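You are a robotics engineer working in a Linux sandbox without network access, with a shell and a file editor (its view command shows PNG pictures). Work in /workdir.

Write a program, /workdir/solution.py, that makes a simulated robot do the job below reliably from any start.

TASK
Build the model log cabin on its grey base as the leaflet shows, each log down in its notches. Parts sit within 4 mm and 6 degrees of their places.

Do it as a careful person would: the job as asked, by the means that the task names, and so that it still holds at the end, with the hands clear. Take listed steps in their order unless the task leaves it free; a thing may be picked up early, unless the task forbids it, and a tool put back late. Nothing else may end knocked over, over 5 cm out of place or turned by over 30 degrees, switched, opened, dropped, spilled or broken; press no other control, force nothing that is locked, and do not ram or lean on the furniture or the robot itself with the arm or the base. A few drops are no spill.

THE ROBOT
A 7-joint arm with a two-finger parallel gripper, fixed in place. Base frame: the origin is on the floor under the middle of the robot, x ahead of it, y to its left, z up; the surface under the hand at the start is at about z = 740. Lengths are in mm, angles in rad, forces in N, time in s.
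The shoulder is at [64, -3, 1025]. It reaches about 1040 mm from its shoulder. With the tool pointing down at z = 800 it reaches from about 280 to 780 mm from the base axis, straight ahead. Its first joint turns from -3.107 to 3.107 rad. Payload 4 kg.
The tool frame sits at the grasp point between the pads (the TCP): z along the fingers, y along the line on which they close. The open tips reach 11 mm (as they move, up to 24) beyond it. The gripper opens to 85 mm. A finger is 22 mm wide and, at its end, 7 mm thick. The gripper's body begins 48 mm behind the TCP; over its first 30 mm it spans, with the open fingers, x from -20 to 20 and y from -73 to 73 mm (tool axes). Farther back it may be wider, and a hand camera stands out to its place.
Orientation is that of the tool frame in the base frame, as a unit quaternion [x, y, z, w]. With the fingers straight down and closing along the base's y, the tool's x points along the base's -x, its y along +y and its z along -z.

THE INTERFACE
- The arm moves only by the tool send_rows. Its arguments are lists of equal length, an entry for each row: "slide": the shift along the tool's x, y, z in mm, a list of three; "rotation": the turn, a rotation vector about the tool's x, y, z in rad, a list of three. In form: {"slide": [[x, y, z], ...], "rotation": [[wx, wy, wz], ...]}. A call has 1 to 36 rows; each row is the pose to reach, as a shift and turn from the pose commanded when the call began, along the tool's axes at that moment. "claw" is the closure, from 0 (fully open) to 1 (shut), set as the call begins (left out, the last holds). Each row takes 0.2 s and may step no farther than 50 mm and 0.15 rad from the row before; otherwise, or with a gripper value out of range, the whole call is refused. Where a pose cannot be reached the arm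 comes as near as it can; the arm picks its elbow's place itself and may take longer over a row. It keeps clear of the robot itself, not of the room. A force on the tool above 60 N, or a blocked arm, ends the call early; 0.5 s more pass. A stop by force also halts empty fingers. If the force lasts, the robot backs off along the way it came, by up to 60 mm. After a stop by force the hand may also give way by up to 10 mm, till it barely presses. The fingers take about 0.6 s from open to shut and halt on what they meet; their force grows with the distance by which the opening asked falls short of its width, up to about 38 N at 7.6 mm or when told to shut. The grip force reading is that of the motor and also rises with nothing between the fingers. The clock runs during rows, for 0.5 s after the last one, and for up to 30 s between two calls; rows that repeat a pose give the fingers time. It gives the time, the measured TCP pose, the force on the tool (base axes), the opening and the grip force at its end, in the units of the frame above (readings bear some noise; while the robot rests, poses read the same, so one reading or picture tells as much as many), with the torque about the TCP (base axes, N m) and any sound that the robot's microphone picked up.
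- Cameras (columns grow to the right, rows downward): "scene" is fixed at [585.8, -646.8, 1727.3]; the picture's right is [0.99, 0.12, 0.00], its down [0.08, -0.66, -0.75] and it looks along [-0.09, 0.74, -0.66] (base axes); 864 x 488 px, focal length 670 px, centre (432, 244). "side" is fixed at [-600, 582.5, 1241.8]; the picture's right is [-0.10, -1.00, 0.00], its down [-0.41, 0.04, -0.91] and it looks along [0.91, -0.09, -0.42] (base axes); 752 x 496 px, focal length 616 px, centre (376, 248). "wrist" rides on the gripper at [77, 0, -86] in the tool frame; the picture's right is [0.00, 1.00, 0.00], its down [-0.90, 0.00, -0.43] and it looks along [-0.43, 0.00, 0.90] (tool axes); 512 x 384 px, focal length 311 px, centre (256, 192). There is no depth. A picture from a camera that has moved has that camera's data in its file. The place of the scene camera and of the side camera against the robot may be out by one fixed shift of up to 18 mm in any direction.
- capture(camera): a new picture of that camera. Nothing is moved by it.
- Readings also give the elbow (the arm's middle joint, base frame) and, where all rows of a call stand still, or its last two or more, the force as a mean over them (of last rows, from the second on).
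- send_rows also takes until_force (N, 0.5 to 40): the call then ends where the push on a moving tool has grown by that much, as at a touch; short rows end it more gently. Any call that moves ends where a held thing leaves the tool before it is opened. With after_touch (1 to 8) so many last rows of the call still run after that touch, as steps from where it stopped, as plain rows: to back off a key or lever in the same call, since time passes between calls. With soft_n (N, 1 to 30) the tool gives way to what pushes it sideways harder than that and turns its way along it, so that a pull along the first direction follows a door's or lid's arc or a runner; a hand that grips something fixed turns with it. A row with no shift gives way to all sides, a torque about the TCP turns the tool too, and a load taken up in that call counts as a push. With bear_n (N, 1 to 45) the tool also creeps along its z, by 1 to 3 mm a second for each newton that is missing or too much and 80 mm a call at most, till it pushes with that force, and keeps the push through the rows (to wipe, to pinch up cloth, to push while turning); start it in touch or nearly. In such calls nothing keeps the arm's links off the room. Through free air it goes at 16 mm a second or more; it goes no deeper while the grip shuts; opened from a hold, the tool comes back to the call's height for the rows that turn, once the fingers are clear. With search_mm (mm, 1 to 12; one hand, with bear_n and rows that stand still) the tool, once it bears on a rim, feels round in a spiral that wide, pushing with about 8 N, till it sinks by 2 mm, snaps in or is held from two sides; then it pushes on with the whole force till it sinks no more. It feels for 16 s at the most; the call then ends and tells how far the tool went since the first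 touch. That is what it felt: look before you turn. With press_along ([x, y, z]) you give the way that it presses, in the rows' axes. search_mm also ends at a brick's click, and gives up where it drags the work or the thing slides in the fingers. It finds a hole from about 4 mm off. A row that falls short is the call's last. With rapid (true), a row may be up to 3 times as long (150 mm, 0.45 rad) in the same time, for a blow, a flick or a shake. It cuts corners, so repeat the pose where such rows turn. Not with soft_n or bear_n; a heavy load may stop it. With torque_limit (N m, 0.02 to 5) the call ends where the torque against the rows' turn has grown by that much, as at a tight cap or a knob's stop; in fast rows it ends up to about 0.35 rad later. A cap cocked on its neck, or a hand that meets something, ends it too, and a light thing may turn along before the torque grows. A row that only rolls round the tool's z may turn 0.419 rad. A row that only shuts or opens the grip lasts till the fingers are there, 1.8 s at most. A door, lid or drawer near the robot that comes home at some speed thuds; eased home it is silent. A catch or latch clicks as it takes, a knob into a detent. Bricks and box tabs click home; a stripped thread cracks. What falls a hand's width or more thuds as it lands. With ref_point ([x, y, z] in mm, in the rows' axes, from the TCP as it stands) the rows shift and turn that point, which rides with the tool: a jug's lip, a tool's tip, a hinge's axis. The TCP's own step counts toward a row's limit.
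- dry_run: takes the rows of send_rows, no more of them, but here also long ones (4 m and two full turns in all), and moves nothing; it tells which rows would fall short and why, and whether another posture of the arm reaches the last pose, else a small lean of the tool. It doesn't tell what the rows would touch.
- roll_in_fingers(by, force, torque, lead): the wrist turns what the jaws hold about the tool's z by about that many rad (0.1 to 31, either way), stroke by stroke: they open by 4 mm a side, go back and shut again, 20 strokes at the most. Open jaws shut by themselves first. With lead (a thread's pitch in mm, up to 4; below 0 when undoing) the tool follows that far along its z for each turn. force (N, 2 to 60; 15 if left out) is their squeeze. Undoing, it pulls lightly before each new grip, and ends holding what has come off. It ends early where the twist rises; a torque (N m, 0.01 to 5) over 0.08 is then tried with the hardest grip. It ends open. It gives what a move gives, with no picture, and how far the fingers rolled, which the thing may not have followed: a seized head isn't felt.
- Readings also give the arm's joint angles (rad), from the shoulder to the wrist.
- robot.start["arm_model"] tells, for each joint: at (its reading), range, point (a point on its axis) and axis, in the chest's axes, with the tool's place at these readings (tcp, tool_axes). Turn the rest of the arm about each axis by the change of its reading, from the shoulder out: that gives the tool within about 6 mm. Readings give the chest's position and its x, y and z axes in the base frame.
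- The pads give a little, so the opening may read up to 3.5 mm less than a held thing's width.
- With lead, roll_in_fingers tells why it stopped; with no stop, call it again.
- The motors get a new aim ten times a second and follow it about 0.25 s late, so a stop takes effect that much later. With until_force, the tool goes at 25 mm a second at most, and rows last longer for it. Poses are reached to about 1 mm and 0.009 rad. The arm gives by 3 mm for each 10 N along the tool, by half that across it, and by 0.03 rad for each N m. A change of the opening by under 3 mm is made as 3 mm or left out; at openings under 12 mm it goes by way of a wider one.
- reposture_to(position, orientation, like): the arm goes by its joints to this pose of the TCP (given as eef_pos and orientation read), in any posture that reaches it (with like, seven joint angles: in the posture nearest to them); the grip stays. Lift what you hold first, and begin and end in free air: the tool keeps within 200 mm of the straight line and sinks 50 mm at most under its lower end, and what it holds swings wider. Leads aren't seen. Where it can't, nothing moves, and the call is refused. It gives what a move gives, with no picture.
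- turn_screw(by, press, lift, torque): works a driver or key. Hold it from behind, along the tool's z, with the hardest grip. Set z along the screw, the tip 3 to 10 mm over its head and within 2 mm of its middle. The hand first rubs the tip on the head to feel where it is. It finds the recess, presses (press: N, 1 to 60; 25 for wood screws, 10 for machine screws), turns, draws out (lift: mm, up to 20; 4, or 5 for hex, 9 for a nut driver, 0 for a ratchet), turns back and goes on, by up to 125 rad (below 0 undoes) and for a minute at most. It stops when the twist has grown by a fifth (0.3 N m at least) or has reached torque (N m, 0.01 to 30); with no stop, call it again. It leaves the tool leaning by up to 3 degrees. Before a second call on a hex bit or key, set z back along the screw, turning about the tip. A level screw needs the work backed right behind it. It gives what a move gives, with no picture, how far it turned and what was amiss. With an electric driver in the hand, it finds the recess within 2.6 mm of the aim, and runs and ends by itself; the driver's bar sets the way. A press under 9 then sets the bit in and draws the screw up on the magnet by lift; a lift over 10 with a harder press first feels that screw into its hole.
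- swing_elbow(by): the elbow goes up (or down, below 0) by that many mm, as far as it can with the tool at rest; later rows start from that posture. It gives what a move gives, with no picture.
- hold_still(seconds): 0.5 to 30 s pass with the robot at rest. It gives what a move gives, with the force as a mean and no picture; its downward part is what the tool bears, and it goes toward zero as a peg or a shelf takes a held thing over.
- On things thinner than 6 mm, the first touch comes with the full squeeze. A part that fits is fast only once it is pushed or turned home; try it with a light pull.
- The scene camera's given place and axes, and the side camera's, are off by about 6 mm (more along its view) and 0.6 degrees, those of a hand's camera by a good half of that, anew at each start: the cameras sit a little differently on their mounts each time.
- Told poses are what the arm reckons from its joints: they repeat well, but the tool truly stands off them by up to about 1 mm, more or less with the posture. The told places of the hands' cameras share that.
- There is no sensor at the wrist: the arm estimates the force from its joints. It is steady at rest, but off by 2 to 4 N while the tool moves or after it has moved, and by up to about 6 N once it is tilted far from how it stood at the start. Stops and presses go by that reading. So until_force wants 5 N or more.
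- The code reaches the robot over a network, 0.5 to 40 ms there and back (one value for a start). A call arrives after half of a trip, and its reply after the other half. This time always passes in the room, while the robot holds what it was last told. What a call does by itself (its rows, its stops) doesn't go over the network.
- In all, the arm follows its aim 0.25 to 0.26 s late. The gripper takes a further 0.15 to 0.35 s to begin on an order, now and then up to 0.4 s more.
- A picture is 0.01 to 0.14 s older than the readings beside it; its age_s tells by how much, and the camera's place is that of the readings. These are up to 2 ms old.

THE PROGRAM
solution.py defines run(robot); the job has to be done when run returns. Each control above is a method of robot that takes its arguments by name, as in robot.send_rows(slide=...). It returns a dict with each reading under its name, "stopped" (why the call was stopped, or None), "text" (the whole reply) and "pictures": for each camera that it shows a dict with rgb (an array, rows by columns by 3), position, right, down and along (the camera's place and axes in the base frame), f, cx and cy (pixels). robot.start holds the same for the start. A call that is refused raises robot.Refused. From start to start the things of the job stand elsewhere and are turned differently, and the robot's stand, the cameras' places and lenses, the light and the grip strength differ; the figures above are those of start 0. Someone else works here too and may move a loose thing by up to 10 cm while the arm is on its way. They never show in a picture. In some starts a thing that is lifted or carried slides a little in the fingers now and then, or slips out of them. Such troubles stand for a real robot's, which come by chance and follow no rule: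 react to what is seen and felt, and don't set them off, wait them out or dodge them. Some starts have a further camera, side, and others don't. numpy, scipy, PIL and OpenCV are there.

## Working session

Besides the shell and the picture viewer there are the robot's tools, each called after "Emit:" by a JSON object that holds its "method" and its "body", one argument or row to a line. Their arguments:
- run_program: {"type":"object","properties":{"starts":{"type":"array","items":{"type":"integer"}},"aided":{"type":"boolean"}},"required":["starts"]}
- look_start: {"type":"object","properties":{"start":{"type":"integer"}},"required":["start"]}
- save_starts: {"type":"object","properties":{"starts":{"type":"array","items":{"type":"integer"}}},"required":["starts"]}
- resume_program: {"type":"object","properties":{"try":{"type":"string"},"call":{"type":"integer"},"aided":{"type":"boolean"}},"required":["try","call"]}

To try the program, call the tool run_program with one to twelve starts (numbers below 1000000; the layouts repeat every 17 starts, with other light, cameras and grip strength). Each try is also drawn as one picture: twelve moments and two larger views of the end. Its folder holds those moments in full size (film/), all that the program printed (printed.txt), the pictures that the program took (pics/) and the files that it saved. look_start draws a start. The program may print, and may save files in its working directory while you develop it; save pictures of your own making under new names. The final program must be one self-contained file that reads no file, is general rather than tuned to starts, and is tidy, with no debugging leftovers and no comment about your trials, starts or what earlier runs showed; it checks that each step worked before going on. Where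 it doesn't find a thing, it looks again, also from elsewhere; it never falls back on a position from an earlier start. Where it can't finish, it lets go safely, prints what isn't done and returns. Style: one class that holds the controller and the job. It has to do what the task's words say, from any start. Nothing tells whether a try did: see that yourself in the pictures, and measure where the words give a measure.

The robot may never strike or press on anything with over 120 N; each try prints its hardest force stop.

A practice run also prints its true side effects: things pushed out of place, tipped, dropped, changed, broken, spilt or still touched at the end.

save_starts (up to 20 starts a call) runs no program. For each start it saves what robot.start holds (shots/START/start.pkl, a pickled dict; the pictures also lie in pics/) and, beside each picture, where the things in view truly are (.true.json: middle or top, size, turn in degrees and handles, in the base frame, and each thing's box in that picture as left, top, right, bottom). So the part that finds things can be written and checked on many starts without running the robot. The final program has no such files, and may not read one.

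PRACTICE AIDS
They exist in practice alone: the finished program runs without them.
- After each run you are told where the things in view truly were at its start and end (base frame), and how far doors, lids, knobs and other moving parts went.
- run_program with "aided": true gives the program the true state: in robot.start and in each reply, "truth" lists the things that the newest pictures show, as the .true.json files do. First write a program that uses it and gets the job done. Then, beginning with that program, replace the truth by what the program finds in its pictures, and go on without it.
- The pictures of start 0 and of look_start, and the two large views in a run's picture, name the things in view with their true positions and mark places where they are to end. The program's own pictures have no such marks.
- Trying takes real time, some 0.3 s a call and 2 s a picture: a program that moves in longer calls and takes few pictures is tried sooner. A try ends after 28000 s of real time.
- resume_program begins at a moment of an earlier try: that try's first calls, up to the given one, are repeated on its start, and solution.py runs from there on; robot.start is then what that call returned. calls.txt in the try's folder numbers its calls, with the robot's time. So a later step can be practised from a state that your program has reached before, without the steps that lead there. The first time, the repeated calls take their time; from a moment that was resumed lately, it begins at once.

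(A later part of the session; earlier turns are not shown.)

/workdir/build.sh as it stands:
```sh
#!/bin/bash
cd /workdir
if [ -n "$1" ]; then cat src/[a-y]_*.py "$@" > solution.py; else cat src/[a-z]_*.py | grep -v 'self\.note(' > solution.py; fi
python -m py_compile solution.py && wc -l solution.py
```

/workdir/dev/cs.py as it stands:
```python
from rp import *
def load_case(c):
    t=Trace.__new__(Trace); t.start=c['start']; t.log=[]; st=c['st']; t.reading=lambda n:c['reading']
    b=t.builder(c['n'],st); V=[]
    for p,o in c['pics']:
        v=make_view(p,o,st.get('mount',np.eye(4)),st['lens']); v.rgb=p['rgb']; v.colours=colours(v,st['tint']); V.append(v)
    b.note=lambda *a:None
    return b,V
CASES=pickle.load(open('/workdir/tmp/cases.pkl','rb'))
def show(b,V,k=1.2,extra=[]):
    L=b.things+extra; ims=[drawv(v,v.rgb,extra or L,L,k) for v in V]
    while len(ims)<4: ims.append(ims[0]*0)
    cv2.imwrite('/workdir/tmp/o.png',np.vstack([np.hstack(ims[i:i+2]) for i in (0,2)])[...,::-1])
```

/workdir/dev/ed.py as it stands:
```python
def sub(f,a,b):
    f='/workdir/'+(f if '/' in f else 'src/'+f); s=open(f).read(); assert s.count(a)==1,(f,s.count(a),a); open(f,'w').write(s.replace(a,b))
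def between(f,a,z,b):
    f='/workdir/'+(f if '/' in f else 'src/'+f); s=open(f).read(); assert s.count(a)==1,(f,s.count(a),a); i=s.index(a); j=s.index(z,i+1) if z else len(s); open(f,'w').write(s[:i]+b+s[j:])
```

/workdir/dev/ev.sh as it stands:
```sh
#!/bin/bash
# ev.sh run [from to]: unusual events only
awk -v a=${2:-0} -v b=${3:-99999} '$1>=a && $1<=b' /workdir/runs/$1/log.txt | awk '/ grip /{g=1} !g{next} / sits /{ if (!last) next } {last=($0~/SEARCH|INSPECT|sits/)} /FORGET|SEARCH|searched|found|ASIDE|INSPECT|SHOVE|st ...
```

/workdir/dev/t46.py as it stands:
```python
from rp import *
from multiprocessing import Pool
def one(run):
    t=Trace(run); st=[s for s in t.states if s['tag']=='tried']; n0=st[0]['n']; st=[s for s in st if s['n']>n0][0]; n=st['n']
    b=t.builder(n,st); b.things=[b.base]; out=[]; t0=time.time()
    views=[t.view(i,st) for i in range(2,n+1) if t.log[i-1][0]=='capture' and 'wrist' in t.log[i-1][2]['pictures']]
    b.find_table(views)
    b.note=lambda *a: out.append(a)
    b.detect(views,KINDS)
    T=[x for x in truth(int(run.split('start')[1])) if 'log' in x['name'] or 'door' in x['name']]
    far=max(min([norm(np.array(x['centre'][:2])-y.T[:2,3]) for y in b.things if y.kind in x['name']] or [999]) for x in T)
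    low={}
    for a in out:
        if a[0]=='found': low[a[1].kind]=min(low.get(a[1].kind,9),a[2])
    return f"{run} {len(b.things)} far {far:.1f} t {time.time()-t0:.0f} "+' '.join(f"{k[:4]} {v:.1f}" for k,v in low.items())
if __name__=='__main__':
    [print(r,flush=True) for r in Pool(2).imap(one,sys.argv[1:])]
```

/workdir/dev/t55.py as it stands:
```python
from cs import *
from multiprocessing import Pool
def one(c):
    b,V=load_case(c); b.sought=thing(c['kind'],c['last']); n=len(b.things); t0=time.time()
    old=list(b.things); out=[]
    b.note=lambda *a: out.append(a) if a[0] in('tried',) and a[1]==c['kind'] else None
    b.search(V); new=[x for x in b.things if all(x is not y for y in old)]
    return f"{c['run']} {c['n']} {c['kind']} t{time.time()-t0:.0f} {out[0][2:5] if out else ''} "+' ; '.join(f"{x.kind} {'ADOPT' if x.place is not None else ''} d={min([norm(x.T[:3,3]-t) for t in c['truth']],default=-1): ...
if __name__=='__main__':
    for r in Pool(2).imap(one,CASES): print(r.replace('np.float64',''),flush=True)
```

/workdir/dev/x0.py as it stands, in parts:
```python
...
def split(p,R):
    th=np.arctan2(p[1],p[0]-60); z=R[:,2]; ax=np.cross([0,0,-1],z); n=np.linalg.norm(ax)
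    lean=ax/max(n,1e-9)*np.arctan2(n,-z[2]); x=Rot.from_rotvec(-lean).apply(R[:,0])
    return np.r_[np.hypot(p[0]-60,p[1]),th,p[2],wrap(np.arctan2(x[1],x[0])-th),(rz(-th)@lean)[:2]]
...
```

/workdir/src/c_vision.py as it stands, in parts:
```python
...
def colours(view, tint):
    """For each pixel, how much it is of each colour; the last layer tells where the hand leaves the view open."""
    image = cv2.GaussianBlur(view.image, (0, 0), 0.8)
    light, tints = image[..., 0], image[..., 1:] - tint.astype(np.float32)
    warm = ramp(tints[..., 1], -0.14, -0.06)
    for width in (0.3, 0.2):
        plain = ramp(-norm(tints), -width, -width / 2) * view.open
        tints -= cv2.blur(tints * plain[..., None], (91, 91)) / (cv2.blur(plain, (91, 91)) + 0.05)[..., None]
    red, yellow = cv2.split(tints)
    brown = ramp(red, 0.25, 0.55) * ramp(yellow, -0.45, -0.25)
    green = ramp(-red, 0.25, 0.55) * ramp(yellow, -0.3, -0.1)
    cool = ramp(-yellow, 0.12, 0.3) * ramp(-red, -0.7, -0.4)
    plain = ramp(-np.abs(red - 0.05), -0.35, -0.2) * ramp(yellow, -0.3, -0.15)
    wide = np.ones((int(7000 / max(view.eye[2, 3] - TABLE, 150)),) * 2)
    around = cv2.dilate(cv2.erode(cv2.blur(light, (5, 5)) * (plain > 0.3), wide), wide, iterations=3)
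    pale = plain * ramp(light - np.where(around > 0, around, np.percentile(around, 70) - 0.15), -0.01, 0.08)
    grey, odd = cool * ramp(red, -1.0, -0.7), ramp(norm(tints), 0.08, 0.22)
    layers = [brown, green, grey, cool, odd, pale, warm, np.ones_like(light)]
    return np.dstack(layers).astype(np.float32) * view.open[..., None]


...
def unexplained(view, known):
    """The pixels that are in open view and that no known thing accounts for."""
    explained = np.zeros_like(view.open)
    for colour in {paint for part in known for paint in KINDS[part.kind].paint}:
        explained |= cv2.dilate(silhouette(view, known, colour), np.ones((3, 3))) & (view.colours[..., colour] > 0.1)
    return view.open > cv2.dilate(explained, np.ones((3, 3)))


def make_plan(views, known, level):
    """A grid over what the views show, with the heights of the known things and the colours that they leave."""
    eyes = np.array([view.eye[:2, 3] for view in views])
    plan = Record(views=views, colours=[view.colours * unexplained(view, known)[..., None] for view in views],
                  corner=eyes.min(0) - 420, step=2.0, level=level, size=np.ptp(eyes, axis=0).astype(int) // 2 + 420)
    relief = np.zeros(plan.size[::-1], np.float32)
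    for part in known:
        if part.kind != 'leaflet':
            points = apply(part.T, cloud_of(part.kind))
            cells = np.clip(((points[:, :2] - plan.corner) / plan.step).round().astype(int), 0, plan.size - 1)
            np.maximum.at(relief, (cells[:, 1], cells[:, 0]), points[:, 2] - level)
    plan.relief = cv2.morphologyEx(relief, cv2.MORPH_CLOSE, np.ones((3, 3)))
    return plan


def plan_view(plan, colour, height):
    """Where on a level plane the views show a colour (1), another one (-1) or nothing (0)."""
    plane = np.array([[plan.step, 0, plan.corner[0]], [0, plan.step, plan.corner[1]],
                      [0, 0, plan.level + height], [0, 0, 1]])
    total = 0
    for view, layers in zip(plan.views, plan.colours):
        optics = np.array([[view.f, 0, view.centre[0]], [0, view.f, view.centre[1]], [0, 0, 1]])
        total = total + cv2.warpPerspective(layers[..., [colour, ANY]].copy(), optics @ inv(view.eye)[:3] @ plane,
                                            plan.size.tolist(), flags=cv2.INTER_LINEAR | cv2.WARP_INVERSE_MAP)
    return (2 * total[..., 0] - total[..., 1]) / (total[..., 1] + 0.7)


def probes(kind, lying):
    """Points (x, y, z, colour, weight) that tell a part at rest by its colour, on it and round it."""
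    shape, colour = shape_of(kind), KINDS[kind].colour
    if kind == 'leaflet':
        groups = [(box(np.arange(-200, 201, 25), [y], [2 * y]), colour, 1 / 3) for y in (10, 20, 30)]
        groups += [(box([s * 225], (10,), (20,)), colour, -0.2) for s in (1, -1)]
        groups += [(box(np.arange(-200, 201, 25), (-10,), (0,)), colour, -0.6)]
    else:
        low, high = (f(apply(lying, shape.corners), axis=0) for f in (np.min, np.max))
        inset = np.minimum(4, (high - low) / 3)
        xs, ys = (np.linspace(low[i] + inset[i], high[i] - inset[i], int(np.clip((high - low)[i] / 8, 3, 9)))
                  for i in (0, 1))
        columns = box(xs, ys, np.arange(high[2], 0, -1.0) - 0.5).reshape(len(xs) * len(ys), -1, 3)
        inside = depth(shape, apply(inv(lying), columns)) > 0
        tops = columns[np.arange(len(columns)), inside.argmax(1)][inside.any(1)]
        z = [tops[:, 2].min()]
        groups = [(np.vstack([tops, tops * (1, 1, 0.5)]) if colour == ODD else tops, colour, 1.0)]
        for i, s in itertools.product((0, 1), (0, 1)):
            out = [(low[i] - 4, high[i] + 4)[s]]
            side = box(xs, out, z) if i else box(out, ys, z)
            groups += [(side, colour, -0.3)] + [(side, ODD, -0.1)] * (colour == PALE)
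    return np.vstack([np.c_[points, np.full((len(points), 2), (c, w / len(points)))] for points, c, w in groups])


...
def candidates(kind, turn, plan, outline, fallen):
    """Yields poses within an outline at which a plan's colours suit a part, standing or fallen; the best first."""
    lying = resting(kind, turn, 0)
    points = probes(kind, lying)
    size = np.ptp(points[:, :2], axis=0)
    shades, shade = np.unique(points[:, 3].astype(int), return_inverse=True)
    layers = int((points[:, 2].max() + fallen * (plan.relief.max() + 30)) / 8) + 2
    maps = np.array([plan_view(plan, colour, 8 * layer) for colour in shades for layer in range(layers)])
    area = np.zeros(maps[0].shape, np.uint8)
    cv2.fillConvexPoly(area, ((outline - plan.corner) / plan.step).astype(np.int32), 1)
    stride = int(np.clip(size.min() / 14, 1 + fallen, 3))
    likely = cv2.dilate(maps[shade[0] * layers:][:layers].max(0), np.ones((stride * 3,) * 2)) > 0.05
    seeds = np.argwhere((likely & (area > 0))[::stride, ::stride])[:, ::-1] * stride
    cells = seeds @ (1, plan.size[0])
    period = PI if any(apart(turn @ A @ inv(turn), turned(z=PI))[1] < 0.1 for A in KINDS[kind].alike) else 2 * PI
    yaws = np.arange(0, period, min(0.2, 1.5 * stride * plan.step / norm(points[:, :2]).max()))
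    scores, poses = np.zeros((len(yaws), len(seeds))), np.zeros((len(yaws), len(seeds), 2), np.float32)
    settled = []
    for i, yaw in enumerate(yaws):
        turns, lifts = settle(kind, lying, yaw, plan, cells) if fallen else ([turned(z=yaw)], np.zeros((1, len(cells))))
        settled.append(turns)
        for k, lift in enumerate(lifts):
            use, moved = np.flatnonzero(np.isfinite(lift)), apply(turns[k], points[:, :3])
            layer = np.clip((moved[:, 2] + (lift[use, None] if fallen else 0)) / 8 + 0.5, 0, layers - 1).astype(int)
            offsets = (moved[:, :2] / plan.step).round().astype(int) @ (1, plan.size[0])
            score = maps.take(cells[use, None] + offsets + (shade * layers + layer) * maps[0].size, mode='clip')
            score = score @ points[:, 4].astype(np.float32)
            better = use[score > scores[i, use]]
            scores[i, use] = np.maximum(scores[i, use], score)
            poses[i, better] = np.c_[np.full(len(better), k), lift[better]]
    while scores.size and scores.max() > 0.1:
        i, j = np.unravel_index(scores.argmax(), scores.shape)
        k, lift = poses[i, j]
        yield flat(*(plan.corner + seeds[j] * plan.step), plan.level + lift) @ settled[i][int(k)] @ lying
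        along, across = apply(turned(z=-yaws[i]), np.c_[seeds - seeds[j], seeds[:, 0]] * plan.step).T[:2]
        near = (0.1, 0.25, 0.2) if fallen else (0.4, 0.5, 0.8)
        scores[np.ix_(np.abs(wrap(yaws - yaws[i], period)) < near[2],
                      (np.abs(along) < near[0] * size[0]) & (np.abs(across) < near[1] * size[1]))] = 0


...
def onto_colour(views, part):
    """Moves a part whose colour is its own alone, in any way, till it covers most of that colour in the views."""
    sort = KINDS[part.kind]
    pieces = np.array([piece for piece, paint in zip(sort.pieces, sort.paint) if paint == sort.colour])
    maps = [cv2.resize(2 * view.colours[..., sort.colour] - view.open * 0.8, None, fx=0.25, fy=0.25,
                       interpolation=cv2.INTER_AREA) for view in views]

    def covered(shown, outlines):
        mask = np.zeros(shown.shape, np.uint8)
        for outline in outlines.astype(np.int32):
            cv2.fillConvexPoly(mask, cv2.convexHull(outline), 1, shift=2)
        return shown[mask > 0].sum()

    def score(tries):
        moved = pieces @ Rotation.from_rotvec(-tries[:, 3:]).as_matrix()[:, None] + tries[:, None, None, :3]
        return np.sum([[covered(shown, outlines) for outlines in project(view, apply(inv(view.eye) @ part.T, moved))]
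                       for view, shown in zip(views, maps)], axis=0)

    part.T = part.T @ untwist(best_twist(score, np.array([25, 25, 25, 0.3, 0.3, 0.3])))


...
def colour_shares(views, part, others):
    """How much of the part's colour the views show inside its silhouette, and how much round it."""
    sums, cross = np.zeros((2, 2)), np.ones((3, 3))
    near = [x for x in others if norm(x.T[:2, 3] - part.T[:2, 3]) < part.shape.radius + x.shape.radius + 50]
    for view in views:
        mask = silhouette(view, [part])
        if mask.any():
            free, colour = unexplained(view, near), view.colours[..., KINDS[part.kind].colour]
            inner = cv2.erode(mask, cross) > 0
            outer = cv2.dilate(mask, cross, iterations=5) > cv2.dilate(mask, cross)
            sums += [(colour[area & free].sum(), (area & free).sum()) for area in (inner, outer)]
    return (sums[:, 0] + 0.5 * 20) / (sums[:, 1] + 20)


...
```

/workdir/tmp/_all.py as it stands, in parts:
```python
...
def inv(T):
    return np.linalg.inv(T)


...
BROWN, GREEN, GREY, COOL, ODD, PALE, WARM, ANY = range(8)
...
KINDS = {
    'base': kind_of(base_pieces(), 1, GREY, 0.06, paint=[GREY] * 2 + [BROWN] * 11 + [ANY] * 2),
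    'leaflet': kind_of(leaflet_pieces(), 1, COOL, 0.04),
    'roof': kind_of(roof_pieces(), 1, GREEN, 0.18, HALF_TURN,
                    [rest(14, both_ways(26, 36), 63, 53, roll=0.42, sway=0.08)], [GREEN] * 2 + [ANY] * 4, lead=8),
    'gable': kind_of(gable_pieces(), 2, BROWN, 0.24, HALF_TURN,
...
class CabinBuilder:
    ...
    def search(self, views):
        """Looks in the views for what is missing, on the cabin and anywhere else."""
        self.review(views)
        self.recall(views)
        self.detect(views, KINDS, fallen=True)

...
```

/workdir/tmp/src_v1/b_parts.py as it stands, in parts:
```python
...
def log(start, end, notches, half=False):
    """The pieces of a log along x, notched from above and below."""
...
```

```bash
cd /workdir/dev && time python t46.py 029_start129 027_start110 029_start110 029_start119 029_start120 029_start122 029_start124 029_start126 029_start131 027_start102 027_start106 027_start111 027_start113 027_start116
```

```text
029_start129 22 far 3.0 t 57 leaf 3.2 roof 2.9 gabl 1.5 long 1.6 cros 1.8 shor 1.9 beam 1.8 door 1.9 chim 1.8
027_start110 22 far 2.0 t 54 leaf 3.0 roof 2.9 gabl 2.0 long 1.5 cros 2.0 shor 2.0 beam 1.4 door 1.7 chim 1.8
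029_start110 22 far 2.4 t 57 leaf 2.8 roof 3.0 gabl 2.1 long 1.5 cros 1.8 shor 1.9 beam 1.4 door 1.7 chim 1.7
029_start119 22 far 2.2 t 55 leaf 3.3 roof 3.3 gabl 2.0 long 2.2 cros 2.3 shor 2.2 beam 1.3 door 2.7 chim 2.8
029_start120 22 far 2.8 t 59 leaf 1.9 roof 3.2 gabl 1.6 long 1.6 cros 1.8 shor 2.0 beam 1.7 door 1.7 chim 1.5
029_start122 22 far 1.2 t 51 leaf 3.7 roof 2.9 gabl 2.4 long 2.3 cros 2.2 shor 2.4 beam 2.3 door 2.2 chim 2.4
029_start124 22 far 2.8 t 51 leaf 4.9 roof 3.3 gabl 1.7 long 2.1 cros 2.1 shor 2.1 beam 2.4 door 2.4 chim 2.1
029_start126 22 far 2.3 t 50 leaf 4.3 roof 3.2 gabl 2.2 long 2.0 cros 2.1 shor 2.2 beam 2.1 door 2.7 chim 2.5
029_start131 22 far 1.8 t 51 leaf 5.8 roof 3.5 gabl 2.5 long 2.3 cros 2.5 shor 2.3 beam 2.5 door 2.5 chim 2.3
027_start102 22 far 1.3 t 51 leaf 3.2 roof 3.3 gabl 2.2 long 2.1 cros 2.3 shor 2.2 beam 1.7 door 2.7 chim 2.8
027_start106 22 far 1.1 t 49 leaf 3.0 roof 3.0 gabl 1.9 long 2.1 cros 2.3 shor 2.2 beam 2.4 door 2.7 chim 2.4
027_start111 22 far 1.5 t 48 leaf 4.7 roof 2.5 gabl 2.1 long 2.0 cros 2.5 shor 2.3 beam 1.6 door 2.0 chim 2.8
027_start113 22 far 1.9 t 50 leaf 3.2 roof 3.2 gabl 1.8 long 2.1 cros 2.4 shor 2.3 beam 1.5 door 1.8 chim 2.6
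027_start116 22 far 1.9 t 59 leaf 4.8 roof 3.6 gabl 2.5 long 2.2 cros 2.3 shor 2.0 beam 2.1 door 2.0 chim 2.2
real	6m19.470s
user	12m8.604s
sys	0m8.016s
```

```bash
cd /workdir/dev && for r in 110 119 120 122 124 126 131; do echo "== $r"; ./ev.sh 029_start$r | head -20; grep -A14 "grip chimney" ../runs/029_start$r/log.txt | grep -E " down|sits"; done; grep -B8 "FORGET cross log" ../runs/029_start129/log.txt | cut -c1-130
```

```text
== 110
252 down 1.1 0.0 -0.31 -0.32 -0.27
333 stop 16: the held thing left the to err [77.81 181.65 72.04 -0.17 -0.03 6.29] F [1.1, -0.2, 0.9]
333 FORGET gable [618.13 -156.14 789.46]
342 SEARCH 4 ['gable']
342 found gable 2.32 [621.66 -217.59 750.72] [-0. 0.01 1. ]
342 searched []
412 end [0.63 3.16 1.21 0.33 1.15 0.74] 739.19 667.2 []
408 768s  down 0.0 0.0 -0.35 -0.32 -0.28
411 771s sits chimney 0.71 [ 1.24 -0.05 -0.04  0.03  0.45  0.02] 0.13
== 119
108 FORGET short log [375.24 532.28 773.71]
116 SEARCH 4 ['short log']
116 searched []
225 FORGET long log [494.11 251.75 748.95]
234 SEARCH 4 ['long log']
234 found long log 1.64 [567.37 227.68 748.91] [0. 0.01 1. ]
234 searched []
372 grip roof False None None None
372 SHOVE
378 FORGET roof [320.87 773.43 737.63]
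386 SEARCH 4 ['roof']
386 found roof 3.14 [322.92 777.16 739.18] [-0. 0. 1.]
386 searched []
421 end [-1.04 0.22 4.31 -4.84 3.2 2.76] 737.35 727.8 []
417 807s  down 0.0 0.0 0.02 0.22 0.43
420 810s sits chimney 0.63 [ 2.66 -0.39 -0.51 -1.23 -2.83  0.7 ] 1.31
== 120
389 end [-1.44 -1.98 -2.89 5.73 4.58 2.82] 739.34 636.9 []
385 730s  down 0.0 0.0 -0.11 0.44 0.77
388 734s sits chimney 0.56 [ 0.04 -0.12 -0.05  0.46  1.47 -0.01] 0.43
== 122
384 end [-1.69 1.93 1.05 4.16 -1.12 -6.21] 739.65 628.6 []
380 726s  down 0.0 0.0 -0.23 0.21 0.35
383 729s sits chimney 0.66 [ 0.04  0.13  0.1  -0.15 -0.6  -0.07] 0.24
== 124
148 FORGET cross log [84.29 562.33 751.08]
158 SEARCH 4 ['cross log']
158 found cross log 2.64 [135.44 552.94 751.25] [0. -0.01 1. ]
158 searched []
244 FORGET long log [412.74 464.87 798.08]
253 SEARCH 4 ['long log']
253 searched []
305 FORGET long log [460.39 547.54 820.28]
313 SEARCH 4 ['long log']
313 searched []
384 FORGET beam [436.72 505.11 875.76]
392 SEARCH 4 ['beam']
392 searched []
428 end [-1.37 -0.09 0.43 0.76 -4.59 1.08] 739.56 759.9 []
424 836s  down 0.0 0.0 -0.64 -0.51 -0.15
427 838s sits chimney 0.63 [-0.48  0.5  -0.26 -1.2  -0.49 -0.02] 0.59
== 126
385 end [2.59 -2.63 -1.13 -6.73 2.95 -2.48] 739.47 640.2 []
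381 736s  down 0.0 0.0 0.23 1.04 1.12
384 740s sits chimney 0.52 [-0.08  0.11  0.07 -0.15  0.56  0.24] 0.21
== 131
121 stop 5: the force on the tool chang err [0.71 0.5 -1.28 0.22 -0.12 0.05] F [0.5, 0.3, 2.5] open 
281 stop 5: the force on the tool chang err [0.26 0.75 -3.86 -0.35 0.63 0.06] F [-1.3, 0.3, -0.4] op
282 down 1.1 0.0 3.78 4.19 6.15
287 down -1.1 0.0 0.71 0.77 0.95
362 FORGET roof [402.12 720.82 739.36]
371 SEARCH 4 ['roof']
371 found roof 3.46 [477.63 769.95 739.96] [-0. -0. 1.]
371 searched []
379 ASIDE
419 FORGET chimney [514.65 450.73 911.21]
427 SEARCH 4 ['chimney']
427 searched []
428 end [-4.44 3.02 -1.97 -0.23 -1.62 4.78] 738.44 706.0 []
416 802s  down 0.0 0.0 -0.23 0.0 0.16
419 804s sits chimney 0.65 [ 2.75  1.   -0.42  0.71 -3.2  -0.25] 1.2
427 812s sits chimney 0.7 [-0.4   0.89 -0.58  0.02 -0.18 -0.24] 0.62
293 658s  held 0.45 [ 0.04 -0.05 -0.04  0.06 -0.04  0.01]
293 658s  cabin [-0.35  0.24  0.2  -0.02  0.    0.06] 0.41 449
295 660s  held 0.42 [-0.02 -0.04 -0.03  0.07 -0.05  0.01]
295 660s  cabin [ 0.    0.09  0.19 -0.01  0.    0.02] 0.46 324
297 662s  held 0.52 [ 0.31 -0.05  0.9  -0.37 -1.05 -0.07]
297 662s  down 0.0 0.0 0.56 1.49 2.84
300 664s  cabin [-0.52  0.2   0.49 -0.01  0.01  0.  ] 0.48 691
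300 664s sits cross log 0.53 [ 0.47 -0.12  0.72  1.63 -1.46 -0.09] 2.92
300 664s FORGET cross log [431.08 496.43 787.98]
--
386 779s  held 0.53 [-0.27 -0.18  0.24 -0.37 -0.67 -0.35]
386 779s  cabin [-0.48  0.38  0.27  0.01  0.01 -0.03] 0.41 612
388 781s  held 0.5 [-0.25 -0.19  0.32 -0.44 -0.7  -0.32]
388 781s  cabin [-0.29  0.07  0.09  0.    0.01  0.03] 0.42 457
390 783s  held 0.5 [ 0.8  -0.17  1.05 -0.37 -0.77 -0.3 ]
390 783s  down 0.0 0.0 1.61 2.33 2.7
393 786s  cabin [-0.08  0.07  0.34  0.01 -0.02  0.01] 0.45 842
393 786s sits cross log 0.54 [ 0.77 -0.26  1.25  1.51 -1.69  0.08] 3.73
393 786s FORGET cross log [429.66 497.04 810.71]
```

```bash
cd /workdir/dev && cat > t68.py <<'EOF'
import glob,re,sys,numpy as np
np.set_printoptions(precision=2,suppress=True,linewidth=200)
for f in sorted(glob.glob('/workdir/runs/02[79]*/log.txt')):
    C=[];H=[];S=[];D=[];first=False;g=0
    for l in open(f):
        m=re.search(r'\[(.*?)\]',l); v=[float(x) for x in m.group(1).split()] if m and ',' not in m.group(1) and "'" not in m.group(1) else None
        if ' grip ' in l: first=True
        if ' cabin ' in l and v: C.append(v)
        if ' held ' in l and first: H.append(v); first=False
        if ' sits ' in l and 'log' in l: S.append(v+[float(l.split()[-1])])
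        if ' down ' in l: D.append([float(x) for x in l.split()[-3:]])
        if ' end ' in l: end=l.split('end')[1].strip()
    S=np.array(S)
    print(f.split('/')[-2],end[:50].ljust(50),'cab z',np.mean(C,0)[2].round(2),'held',np.median(H,0)[:3],'sits max med/max',np.median(S[:,6]).round(2),S[:,6].max(),'down',np.median(D,0))
EOF
python t68.py
```

```text
027_start102 [ 2.69  3.26  3.48 -0.66  3.63  1.58] 738.92 668.2 cab z 0.1 held [-0.01  0.17 -0.01] sits max med/max 0.44 3.25 down [0.27 0.4  0.55]
027_start106 [-2.15  1.01 -3.66  1.28 -0.74 -0.38] 739.2 699.0  cab z 0.24 held [ 0.    0.04 -0.01] sits max med/max 0.44 1.01 down [0.48 0.31 0.5 ]
027_start110 [0.65 3.42 0.83 0.74 1.04 0.56] 739.49 1036.5 ['cr cab z 0.34 held [-0.08  0.03 -0.04] sits max med/max 0.76 21.94 down [0.49 0.71 0.93]
027_start111 [ 0.26 -5.04  5.8  -9.92 -5.08  0.01] 739.17 674.0 cab z 0.12 held [ 0.02  0.09 -0.02] sits max med/max 0.44 0.7 down [0.21 0.22 0.48]
027_start113 [-2.93 -2.1   1.46 -0.06 -0.27 -7.01] 738.71 671.7 cab z 0.21 held [ 0.05 -0.15  0.01] sits max med/max 0.48 1.0 down [0.23 0.23 0.49]
027_start116 [-0.58  3.17 -3.27 -0.04 -1.48 -0.  ] 739.59 708.0 cab z 0.23 held [-0.04 -0.02  0.01] sits max med/max 0.37 0.51 down [0.39 0.34 0.48]
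027_start117 [ 1.76  2.83 -5.67  1.73  3.5   5.8 ] 739.16 811.3 cab z 0.22 held [-0.01  0.04 -0.01] sits max med/max 0.44 1.22 down [1.07 1.27 1.52]
027_start118 [ 5.3  -3.27 -8.59 -4.92 -1.64  2.27] 739.2 645.0  cab z 0.03 held [-0.06  0.08 -0.03] sits max med/max 0.52 1.1 down [0.13 0.16 0.22]
029_start110 [0.63 3.16 1.21 0.33 1.15 0.74] 739.19 667.2 []    cab z 0.21 held [-0.04  0.01  0.  ] sits max med/max 0.42 2.77 down [0.2  0.35 0.59]
029_start119 [-1.04  0.22  4.31 -4.84  3.2   2.76] 737.35 727.8 cab z 0.2 held [-0.01  0.12 -0.01] sits max med/max 0.48 3.74 down [0.27 0.36 0.59]
029_start120 [-1.44 -1.98 -2.89  5.73  4.58  2.82] 739.34 636.9 cab z 0.31 held [ 0.01 -0.02 -0.01] sits max med/max 0.32 0.95 down [0.27 0.44 0.75]
029_start122 [-1.69  1.93  1.05  4.16 -1.12 -6.21] 739.65 628.6 cab z 0.33 held [0.04 0.13 0.04] sits max med/max 0.4 0.63 down [0.33 0.32 0.67]
029_start124 [-1.37 -0.09  0.43  0.76 -4.59  1.08] 739.56 759.9 cab z 0.24 held [ 0.    0.02 -0.01] sits max med/max 0.45 3.83 down [0.24 0.39 0.58]
029_start126 [ 2.59 -2.63 -1.13 -6.73  2.95 -2.48] 739.47 640.2 cab z 0.12 held [-0.07 -0.01 -0.03] sits max med/max 0.44 1.52 down [0.21 0.43 0.66]
029_start129 [-0.93 -0.76 -3.74  5.2   1.89 -0.29] 739.31 834.1 cab z 0.27 held [-0.08 -0.12 -0.01] sits max med/max 0.63 20.94 down [0.65 0.72 0.86]
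029_start131 [-4.44  3.02 -1.97 -0.23 -1.62  4.78] 738.44 706.0 cab z 0.18 held [-0.03  0.02 -0.01] sits max med/max 0.45 0.83 down [0.43 0.6  0.73]
```

```bash
cd /workdir && ./build.sh dev/dbg.py
```

```text
1835 solution.py
```

Emit:
{"method": "run_program", "body": {
  "starts": [129,138,140,142,144,145,147,148,149,151,152,157],
  "aided": true
}}

```text
start 129: the program ran to its end; ended at 688 s after 383 calls; force stops 0; side effects: none; picture: runs/030_start129/film.png
truly, at the start (base frame, mm): cabin base middle [388.0, 442.0, 752.0], turned 46.0 degrees; cabin door middle [349.0, 248.0, 767.0], turned -48.0 degrees; cross log middle [172.0, 434.0, 751.0], turned 46.0 degrees; cross log middle [113.0, 464.0, 751.0], turned 42.0 degrees; long log middle [398.0, 109.0, 751.0], turned 127.0 degrees; short log middle [721.0, 32.0, 751.0], turned -130.0 degrees; short log middle [556.0, -23.0, 751.0], turned -55.0 degrees; cross log middle [203.0, 555.0, 751.0], turned -44.0 degrees; cross log middle [78.0, 490.0, 751.0], turned 44.0 degrees; long log middle [472.0, 135.0, 751.0], turned -47.0 degrees; short log middle [625.0, 71.0, 751.0], turned -122.0 degrees; short log middle [797.0, 230.0, 751.0], turned -70.0 degrees; cross log middle [42.0, 569.0, 751.0], turned 59.0 degrees; cross log middle [-41.0, 671.0, 751.0], turned 64.0 degrees; long log middle [480.0, 207.0, 751.0], turned -41.0 degrees; long log middle [547.0, 218.0, 751.0], turned -40.0 degrees
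truly, at the end (base frame, mm): cabin base middle [388.0, 442.0, 752.0], turned 46.0 degrees; cabin door middle [418.0, 413.0, 781.0], turned 47.0 degrees; cross log middle [335.0, 396.0, 765.0], turned 137.0 degrees; cross log middle [432.0, 496.0, 787.0], turned 137.0 degrees; long log middle [349.0, 479.0, 820.0], turned -134.0 degrees; short log middle [377.0, 370.0, 798.0], turned -134.0 degrees; short log middle [459.0, 456.0, 776.0], turned 46.0 degrees; cross log middle [431.0, 497.0, 765.0], turned -44.0 degrees; cross log middle [335.0, 396.0, 809.0], turned 136.0 degrees; long log middle [418.0, 413.0, 820.0], turned 46.0 degrees; short log middle [378.0, 370.0, 776.0], turned -133.0 degrees; short log middle [459.0, 455.0, 798.0], turned 46.0 degrees; cross log middle [335.0, 395.0, 787.0], turned 137.0 degrees; cross log middle [432.0, 496.0, 809.0], turned 136.0 degrees; long log middle [349.0, 479.0, 776.0], turned 46.0 degrees; long log middle [349.0, 479.0, 798.0], turned 46.0 degrees
The cabin is built.

start 138: the program ran to its end; ended at 680 s after 388 calls; force stops 0; side effects: none; picture: runs/030_start138/film.png
truly, at the start (base frame, mm): cabin base middle [476.0, 360.0, 752.0], turned -36.0 degrees; cabin door middle [440.0, 175.0, 767.0], turned -72.0 degrees; cross log middle [216.0, 394.0, 751.0], turned -49.0 degrees; cross log middle [83.0, 380.0, 751.0], turned -47.0 degrees; long log middle [509.0, 5.0, 751.0], turned -57.0 degrees; short log middle [696.0, -146.0, 751.0], turned -140.0 degrees; short log middle [750.0, -31.0, 751.0], turned -159.0 degrees; cross log middle [358.0, 269.0, 751.0], turned 141.0 degrees; cross log middle [139.0, 488.0, 751.0], turned 39.0 degrees; long log middle [549.0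, 58.0, 751.0], turned -39.0 degrees; short log middle [795.0, 119.0, 751.0], turned -164.0 degrees; short log middle [744.0, 258.0, 751.0], turned -40.0 degrees; cross log middle [80.0, 633.0, 751.0], turned 45.0 degrees; cross log middle [108.0, 560.0, 751.0], turned 38.0 degrees; long log middle [584.0, 89.0, 751.0], turned -45.0 degrees; long log middle [615.0, 140.0, 751.0], turned -34.0 degrees
truly, at the end (base frame, mm): cabin base middle [476.0, 360.0, 752.0], turned -36.0 degrees; cabin door middle [451.0, 327.0, 781.0], turned 145.0 degrees; cross log middle [537.0, 325.0, 765.0], turned -126.0 degrees; cross log middle [536.0, 324.0, 787.0], turned -126.0 degrees; long log middle [507.0, 405.0, 820.0], turned -36.0 degrees; short log middle [404.0, 362.0, 798.0], turned 144.0 degrees; short log middle [499.0, 292.0, 776.0], turned -36.0 degrees; cross log middle [423.0, 406.0, 765.0], turned -126.0 degrees; cross log middle [423.0, 406.0, 787.0], turned 54.0 degrees; long log middle [452.0, 326.0, 820.0], turned -36.0 degrees; short log middle [403.0, 361.0, 776.0], turned 145.0 degrees; short log middle [500.0, 292.0, 798.0], turned -36.0 degrees; cross log middle [537.0, 325.0, 809.0], turned 54.0 degrees; cross log middle [423.0, 406.0, 809.0], turned 54.0 degrees; long log middle [508.0, 405.0, 798.0], turned -36.0 degrees; long log middle [508.0, 404.0, 776.0], turned -36.0 degrees
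The cabin is built.

start 140: the simulator could not run this start; take another

start 142: the simulator could not run this start; take another

start 144: the simulator could not run this start; take another

start 145: the simulator could not run this start; take another

start 147: the simulator could not run this start; take another

start 148: the simulator could not run this start; take another

start 149: the simulator could not run this start; take another

start 151: the simulator could not run this start; take another

start 152: the simulator could not run this start; take another

start 157: the simulator could not run this start; take another
```

```bash
cd /workdir; df -h /workdir /tmp; free -m; du -sh runs tmp shots /tmp 2>/dev/null; ls runs | tail -14; ls -la runs/030_start138 runs/030_start140 2>&1 | head -30; ps aux --sort=-rss | head -5 | cut -c1-150
```

```text
Filesystem      Size  Used Avail Use% Mounted on
/dev/vda        252G   17G   65G  21% /
/dev/vda        252G   17G   65G  21% /
               total        used        free      shared  buff/cache   available
Mem:            3984         363        3311          13         555        3621
Swap:              0           0           0
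15G	runs
449M	tmp
160M	shots
1.6M	/tmp
029_start129
029_start131
030_start129
030_start138
030_start140
030_start142
030_start144
030_start145
030_start147
030_start148
030_start149
030_start151
030_start152
030_start157
runs/030_start138:
total 99944
drwxr-xr-x   4 agent agent      4096 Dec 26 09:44 .
drwxr-xr-x 116 agent agent      4096 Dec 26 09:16 ..
-rw-r--r--   1 agent agent      8051 Jan  1  1970 calls.txt
drwxr-xr-x   2 agent agent      4096 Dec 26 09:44 film
-rw-r--r--   1 agent agent   1344202 Jan  1  1970 film.png
-rw-r--r--   1 agent agent     15735 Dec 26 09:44 log.txt
drwxr-xr-x   2 agent agent     16384 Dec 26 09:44 pics
-rw-r--r--   1 agent agent        20 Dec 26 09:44 printed.txt
-rw-r--r--   1 agent agent     96487 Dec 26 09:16 solution.py
-rw-r--r--   1 agent agent 100835794 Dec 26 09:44 trace.pkl

runs/030_start140:
total 116
drwxr-xr-x   4 agent agent  4096 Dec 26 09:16 .
drwxr-xr-x 116 agent agent  4096 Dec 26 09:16 ..
drwxr-xr-x   2 agent agent  4096 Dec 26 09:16 .link
-rw-r--r--   1 agent agent   284 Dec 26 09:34 log.txt
drwxr-xr-x   2 agent agent  4096 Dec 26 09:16 pics
-rw-r--r--   1 agent agent     0 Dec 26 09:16 printed.txt
-rw-r--r--   1 agent agent 96487 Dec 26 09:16 solution.py
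USER       PID %CPU %MEM    VSZ   RSS TTY      STAT START   TIME COMMAND
root         1  0.4  0.3  66820 14520 ?        S<Ll Dec25   3:08 /process_api --firecracker-init --addr 0.0.0.0:2024 --max-ws-buffer-size 32768 --bloc
agent     3002  0.0  0.1   7112  4236 ?        R    09:45   0:00 ps aux --sort=-rss
agent     3004  0.0  0.0   7696  3420 ?        S    09:45   0:00 cut -c1-150
```

```bash
cd /workdir/runs && for r in 030_*; do echo "$r: $(stat -c %y $r/log.txt | cut -c12-19) $(tail -1 $r/log.txt | cut -c1-90) | $(tail -1 $r/printed.txt | cut -c1-100)"; done; head -8 030_start138/log.txt; cat 030_start140/log.txt; dmesg 2>/dev/null | tail -5
```

```text
030_start129: 09:44:28 383 1689s end [-0.97 -0.76 -3.66  5.31  1.97 -0.32] 739.29 688.1 [] | The cabin is built.
030_start138: 09:44:27 388 1667s end [-0.48 -3.46 -5.47 -0.39  1.76  3.85] 739.59 679.6 [] | The cabin is built.
030_start140: 09:34:25 31 1086s found leaflet 4.99 [877.37 -60.53 740.  ] [0. 0. 1.] | 
030_start142: 09:34:26 30 1087s found leaflet 3.33 [721.6  483.   739.99] [-0.  0.  1.] | 
030_start144: 09:34:35 34 1097s found leaflet 3.83 [801.86  78.91 739.92] [-0.  0.  1.] | 
030_start145: 09:16:43 3 2s   elbow 1411.9 1429.7 1434.73 0.14 None | 
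030_start147: 09:16:36 0 0s start | 
030_start148: 09:35:05 41 1154s found gable 2.47 [599.96 546.86 748.88] [0. 0. 1.] | 
030_start149: 09:17:22 37 91s   elbow 1281.9 1308.8 1315.0 0.24 None | 
030_start151: 09:34:50 45 1139s found leaflet 3.65 [803.12 -69.33 738.81] [-0.  0.  1.] | 
030_start152: 09:16:40 0 0s start | 
030_start157: 09:16:57 30 66s found roof 1.81 [800.09 416.83 740.02] [-0. -0.  1.] | 
0 0s start
3 2s   elbow 1406.0 1425.9 1430.8 0.17 None
35 1080s tried base 3.0 1.4 1.0 0.7 0.4 0.3 0.4 0.3
35 1080s found base 2.98 [477.27 363.57 738.76] [0. 0. 1.]
35 1094s tried leaflet 4.8 0.5 0.4 0.3 0.2 0.2 0.1 0.1
35 1094s found leaflet 4.83 [735.48 318.21 740.11] [ 0. -0.  1.]
35 1105s tried roof 1.9 0.3 0.2 0.2 0.1 0.1 0.1 0.1
35 1105s found roof 1.89 [378.47 642.73 739.14] [-0.  0.  1.]
0 0s start
19 12s   elbow 1334.9 1358.9 1362.3 0.22 None
31 50s tried base 5.0 2.1 0.8 0.5 0.5 0.5 0.5 0.5
31 50s found base 5.04 [716.24 120.84 740.15] [ 0. -0.  1.]
31 1086s tried leaflet 5.0 4.9 1.0 0.5 0.4 0.3 0.3 0.1
31 1086s found leaflet 4.99 [877.37 -60.53 740.  ] [0. 0. 1.]
```

```bash
cd /workdir/dev && grep -n "colours" ../src/*.py | cut -c1-170 && python - <<'EOF'
from ed import *
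sub('c_vision.py','''    """For each pixel, how much it is of each colour; the last layer tells where the hand leaves the view open."""''',
 '''    """How much each pixel is of each colour, in hundredths; the last layer is where the hand leaves the view open."""''')
sub('c_vision.py','''    return np.dstack(layers).astype(np.float32) * view.open[..., None]''','''    return np.array([(100 * layer + 0.5).astype(np.uint8) * view.open for layer in layers])''')
sub('c_vision.py','''(view.colours[..., colour] > 0.1)''','''(view.colours[colour] > 10)''')
sub('c_vision.py','''    plan = Record(views=views, colours=[view.colours * unexplained(view, known)[..., None] for view in views],
                  corner=eyes.min(0) - 420, step=2.0, level=level, size=np.ptp(eyes, axis=0).astype(int) // 2 + 420)''',
'''    plan = Record(views=views, masks=[unexplained(view, known) for view in views], corner=eyes.min(0) - 420,
                  step=2.0, level=level, size=np.ptp(eyes, axis=0).astype(int) // 2 + 420)''')
sub('c_vision.py','''with the heights of the known things and the colours that they leave."""''','''with the heights of the known things and the pixels that they leave."""''')
between('c_vision.py','''    total = 0
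    for view, layers in zip(plan.views, plan.colours):''','''

def probes(''','''    total = np.zeros((*plan.size[::-1], 2), np.uint16)
    for view, mask in zip(plan.views, plan.masks):
        optics = np.array([[view.f, 0, view.centre[0]], [0, view.f, view.centre[1]], [0, 0, 1]])
        total += cv2.warpPerspective(cv2.merge(view.colours[[colour, ANY]] * mask), optics @ inv(view.eye)[:3] @ plane,
                                     plan.size.tolist(), flags=cv2.INTER_LINEAR | cv2.WARP_INVERSE_MAP)
    shown, seen = cv2.split(total.astype(np.float32))
    return (2 * shown - seen) / (seen + 70)
''')
sub('c_vision.py','''    maps = np.array([plan_view(plan, colour, 8 * layer) for colour in shades for layer in range(layers)])''',
'''    maps = np.array([(100 * plan_view(plan, colour, 8 * layer)).round().astype(np.int8)
                     for colour in shades for layer in range(layers)])''')
sub('c_vision.py','''    likely = cv2.dilate(maps[shade[0] * layers:][:layers].max(0), np.ones((stride * 3,) * 2)) > 0.05
    seeds = np.argwhere((likely & (area > 0))[::stride, ::stride])[:, ::-1] * stride''',
'''    likely = cv2.dilate(np.uint8(maps[shade[0] * layers:][:layers].max(0) > 5), np.ones((stride * 3,) * 2))
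    seeds = np.argwhere((likely & area)[::stride, ::stride])[:, ::-1] * stride''')
sub('c_vision.py','''    scores, poses = np.zeros((len(yaws), len(seeds))), np.zeros((len(yaws), len(seeds), 2), np.float32)
    settled = []''','''    scores = np.zeros((len(yaws), len(seeds)), np.float32)
    poses, settled = np.zeros((*scores.shape, 2), np.float16), []''')
sub('c_vision.py','''            score = score @ points[:, 4].astype(np.float32)''','''            score = score @ (points[:, 4] / 100).astype(np.float32)''')
sub('c_vision.py','''        k, lift = poses[i, j]''','''        k, lift = map(float, poses[i, j])''')
sub('c_vision.py','''cv2.resize(2 * view.colours[..., sort.colour] - view.open * 0.8,''','''cv2.resize(view.colours[sort.colour] / 50 - view.open * 0.8,''')
sub('c_vision.py','''view.colours[..., KINDS[part.kind].colour]''','''view.colours[KINDS[part.kind].colour]''')
sub('c_vision.py','''[(colour[area & free].sum(), (area & free).sum())''','''[(colour[area & free].sum() / 100, (area & free).sum())''')
EOF
python t69.py 030_start138; cat ../src/[a-z]_*.py | grep -v 'self\.note(' | awk 'length>120'
```

```text
../src/b_parts.py:69:    Its pieces account for the colours `paint`. The turns `alike` leave it the same, the turns `twins` nearly so.
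../src/c_vision.py:45:def colours(view, tint):
../src/c_vision.py:82:        explained |= cv2.dilate(silhouette(view, known, colour), np.ones((3, 3))) & (view.colours[..., colour] > 0.1)
../src/c_vision.py:87:    """A grid over what the views show, with the heights of the known things and the colours that they leave."""
../src/c_vision.py:89:    plan = Record(views=views, colours=[view.colours * unexplained(view, known)[..., None] for view in views],
../src/c_vision.py:106:    for view, layers in zip(plan.views, plan.colours):
../src/c_vision.py:156:    """Yields poses within an outline at which a plan's colours suit a part, standing or fallen; the best first."""
../src/c_vision.py:298:    maps = [cv2.resize(2 * view.colours[..., sort.colour] - view.open * 0.8, None, fx=0.25, fy=0.25,
../src/c_vision.py:399:            free, colour = unexplained(view, near), view.colours[..., KINDS[part.kind].colour]
../src/e_look.py:9:            view.colours = colours(view, self.tint)
../src/e_look.py:70:            view.colours = colours(view, self.tint)
../src/e_look.py:107:        """Fits a missing part at each guess, and scores it by edges and colours; from 1 on it counts as seen."""
imports 92
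trace 198
views 21 now 82 peak 187 rss 302 1
table now 82 peak 102 rss 323 2
base now 83 peak 106 rss 324 7
leaflet now 83 peak 179 rss 329 11
roof now 84 peak 120 rss 344 15
gable now 84 peak 149 rss 339 20
long log now 84 peak 106 rss 338 26
cross log now 84 peak 106 rss 338 33
short log now 84 peak 106 rss 338 41
beam now 84 peak 115 rss 339 47
door now 84 peak 109 rss 339 56
chimney now 85 peak 108 rss 339 67
fallen long log now 85 peak 115 rss 339 89
fallen roof now 85 peak 119 rss 339 106
fallen chimney now 85 peak 117 rss 339 135
fallen gable now 85 peak 119 rss 339 153
grip roof now 85 peak 161 rss 339 154
grip gable now 87 peak 162 rss 339 155
grip long log now 88 peak 164 rss 339 157
grip cross log now 88 peak 93 rss 339 158
grip short log now 89 peak 90 rss 339 159
grip beam now 89 peak 91 rss 339 160
grip door now 89 peak 164 rss 339 160
22 415
```

```bash
cd /workdir/dev && time python t46.py 029_start129 027_start110 029_start119 029_start120 027_start111 027_start113 030_start138 030_start129; rm -rf ../runs/030_start14* ../runs/030_start15*
```

```text
029_start129 22 far 3.0 t 30 leaf 3.2 roof 2.9 gabl 1.5 long 1.6 cros 1.8 shor 1.9 beam 1.8 door 1.9 chim 1.8
027_start110 22 far 2.0 t 28 leaf 3.0 roof 2.9 gabl 2.0 long 1.5 cros 2.0 shor 2.0 beam 1.4 door 1.7 chim 1.8
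029_start119 22 far 2.2 t 26 leaf 3.3 roof 3.3 gabl 2.0 long 2.2 cros 2.3 shor 2.2 beam 1.3 door 2.7 chim 2.8
029_start120 22 far 2.8 t 28 leaf 1.9 roof 3.2 gabl 1.6 long 1.6 cros 1.8 shor 2.0 beam 1.7 door 1.7 chim 1.5
027_start111 22 far 1.5 t 26 leaf 4.7 roof 2.5 gabl 2.1 long 2.0 cros 2.5 shor 2.3 beam 1.6 door 2.0 chim 2.8
027_start113 22 far 1.9 t 27 leaf 3.2 roof 3.2 gabl 1.8 long 2.1 cros 2.4 shor 2.3 beam 1.5 door 1.8 chim 2.6
030_start138 22 far 1.8 t 30 leaf 2.3 roof 2.4 gabl 1.6 long 1.9 cros 1.8 shor 1.5 beam 1.8 door 1.8 chim 2.0
030_start129 22 far 3.0 t 35 leaf 2.9 roof 2.9 gabl 1.5 long 1.6 cros 1.8 shor 1.9 beam 1.8 door 2.0 chim 1.8
real	2m0.898s
user	3m48.515s
sys	0m1.391s
```

```bash
cd /workdir/dev && time python t55.py | sed -E 's/\(\(.*\)\)//' | paste - - | cut -c1-170
```

```text
022_start1 81 cross log t1  cross log ADOPT d=1	022_start1 230 short log t33  short log  d=1
022_start1 369 short log t38  short log  d=1 ; beam  d=193	022_start1 686 short log t39  short log ADOPT d=1
022_start1 826 door t65  short log  d=28 ; beam  d=185	022_start1 902 short log t36  beam  d=212
022_start5 60 door t34  door  d=2	022_start13 150 long log t24  long log  d=1
022_start13 206 long log t1  long log ADOPT d=1	022_start13 226 cross log t2  cross log ADOPT d=1
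022_start13 332 long log t30  long log  d=2	022_start13 416 cross log t31  cross log  d=2 ; beam  d=92
022_start13 485 cross log t32  cross log  d=1	021_start30 398 roof t43  roof  d=-1
021_start30 414 beam t23  	021_start30 488 beam t24  beam  d=-1
021_start30 705 cross log t79  gable  d=28	021_start30 859 gable t48  gable  d=-1 ; beam  d=-1
021_start30 867 beam t21  beam  d=-1	012_start8 133 cross log t24  cross log  d=1
012_start8 231 long log t26  long log  d=1	012_start13 406 long log t1  long log ADOPT d=1
012_start13 423 cross log t27  cross log  d=1	012_start13 579 long log t31  long log  d=1
012_start13 645 beam t14  beam  d=-1	012_start9 146 long log t1  long log ADOPT d=1
012_start9 179 cross log t24  cross log  d=0	012_start9 260 long log t2  long log ADOPT d=1
012_start9 350 gable t2  gable ADOPT d=-1	015_start30 165 cross log t22  cross log  d=1
015_start30 423 chimney t4  chimney ADOPT d=-1	
real	6m35.911s
user	12m59.840s
sys	0m1.046s
```

```bash
cd /workdir && ./build.sh dev/dbg.py
```

```text
1837 solution.py
```

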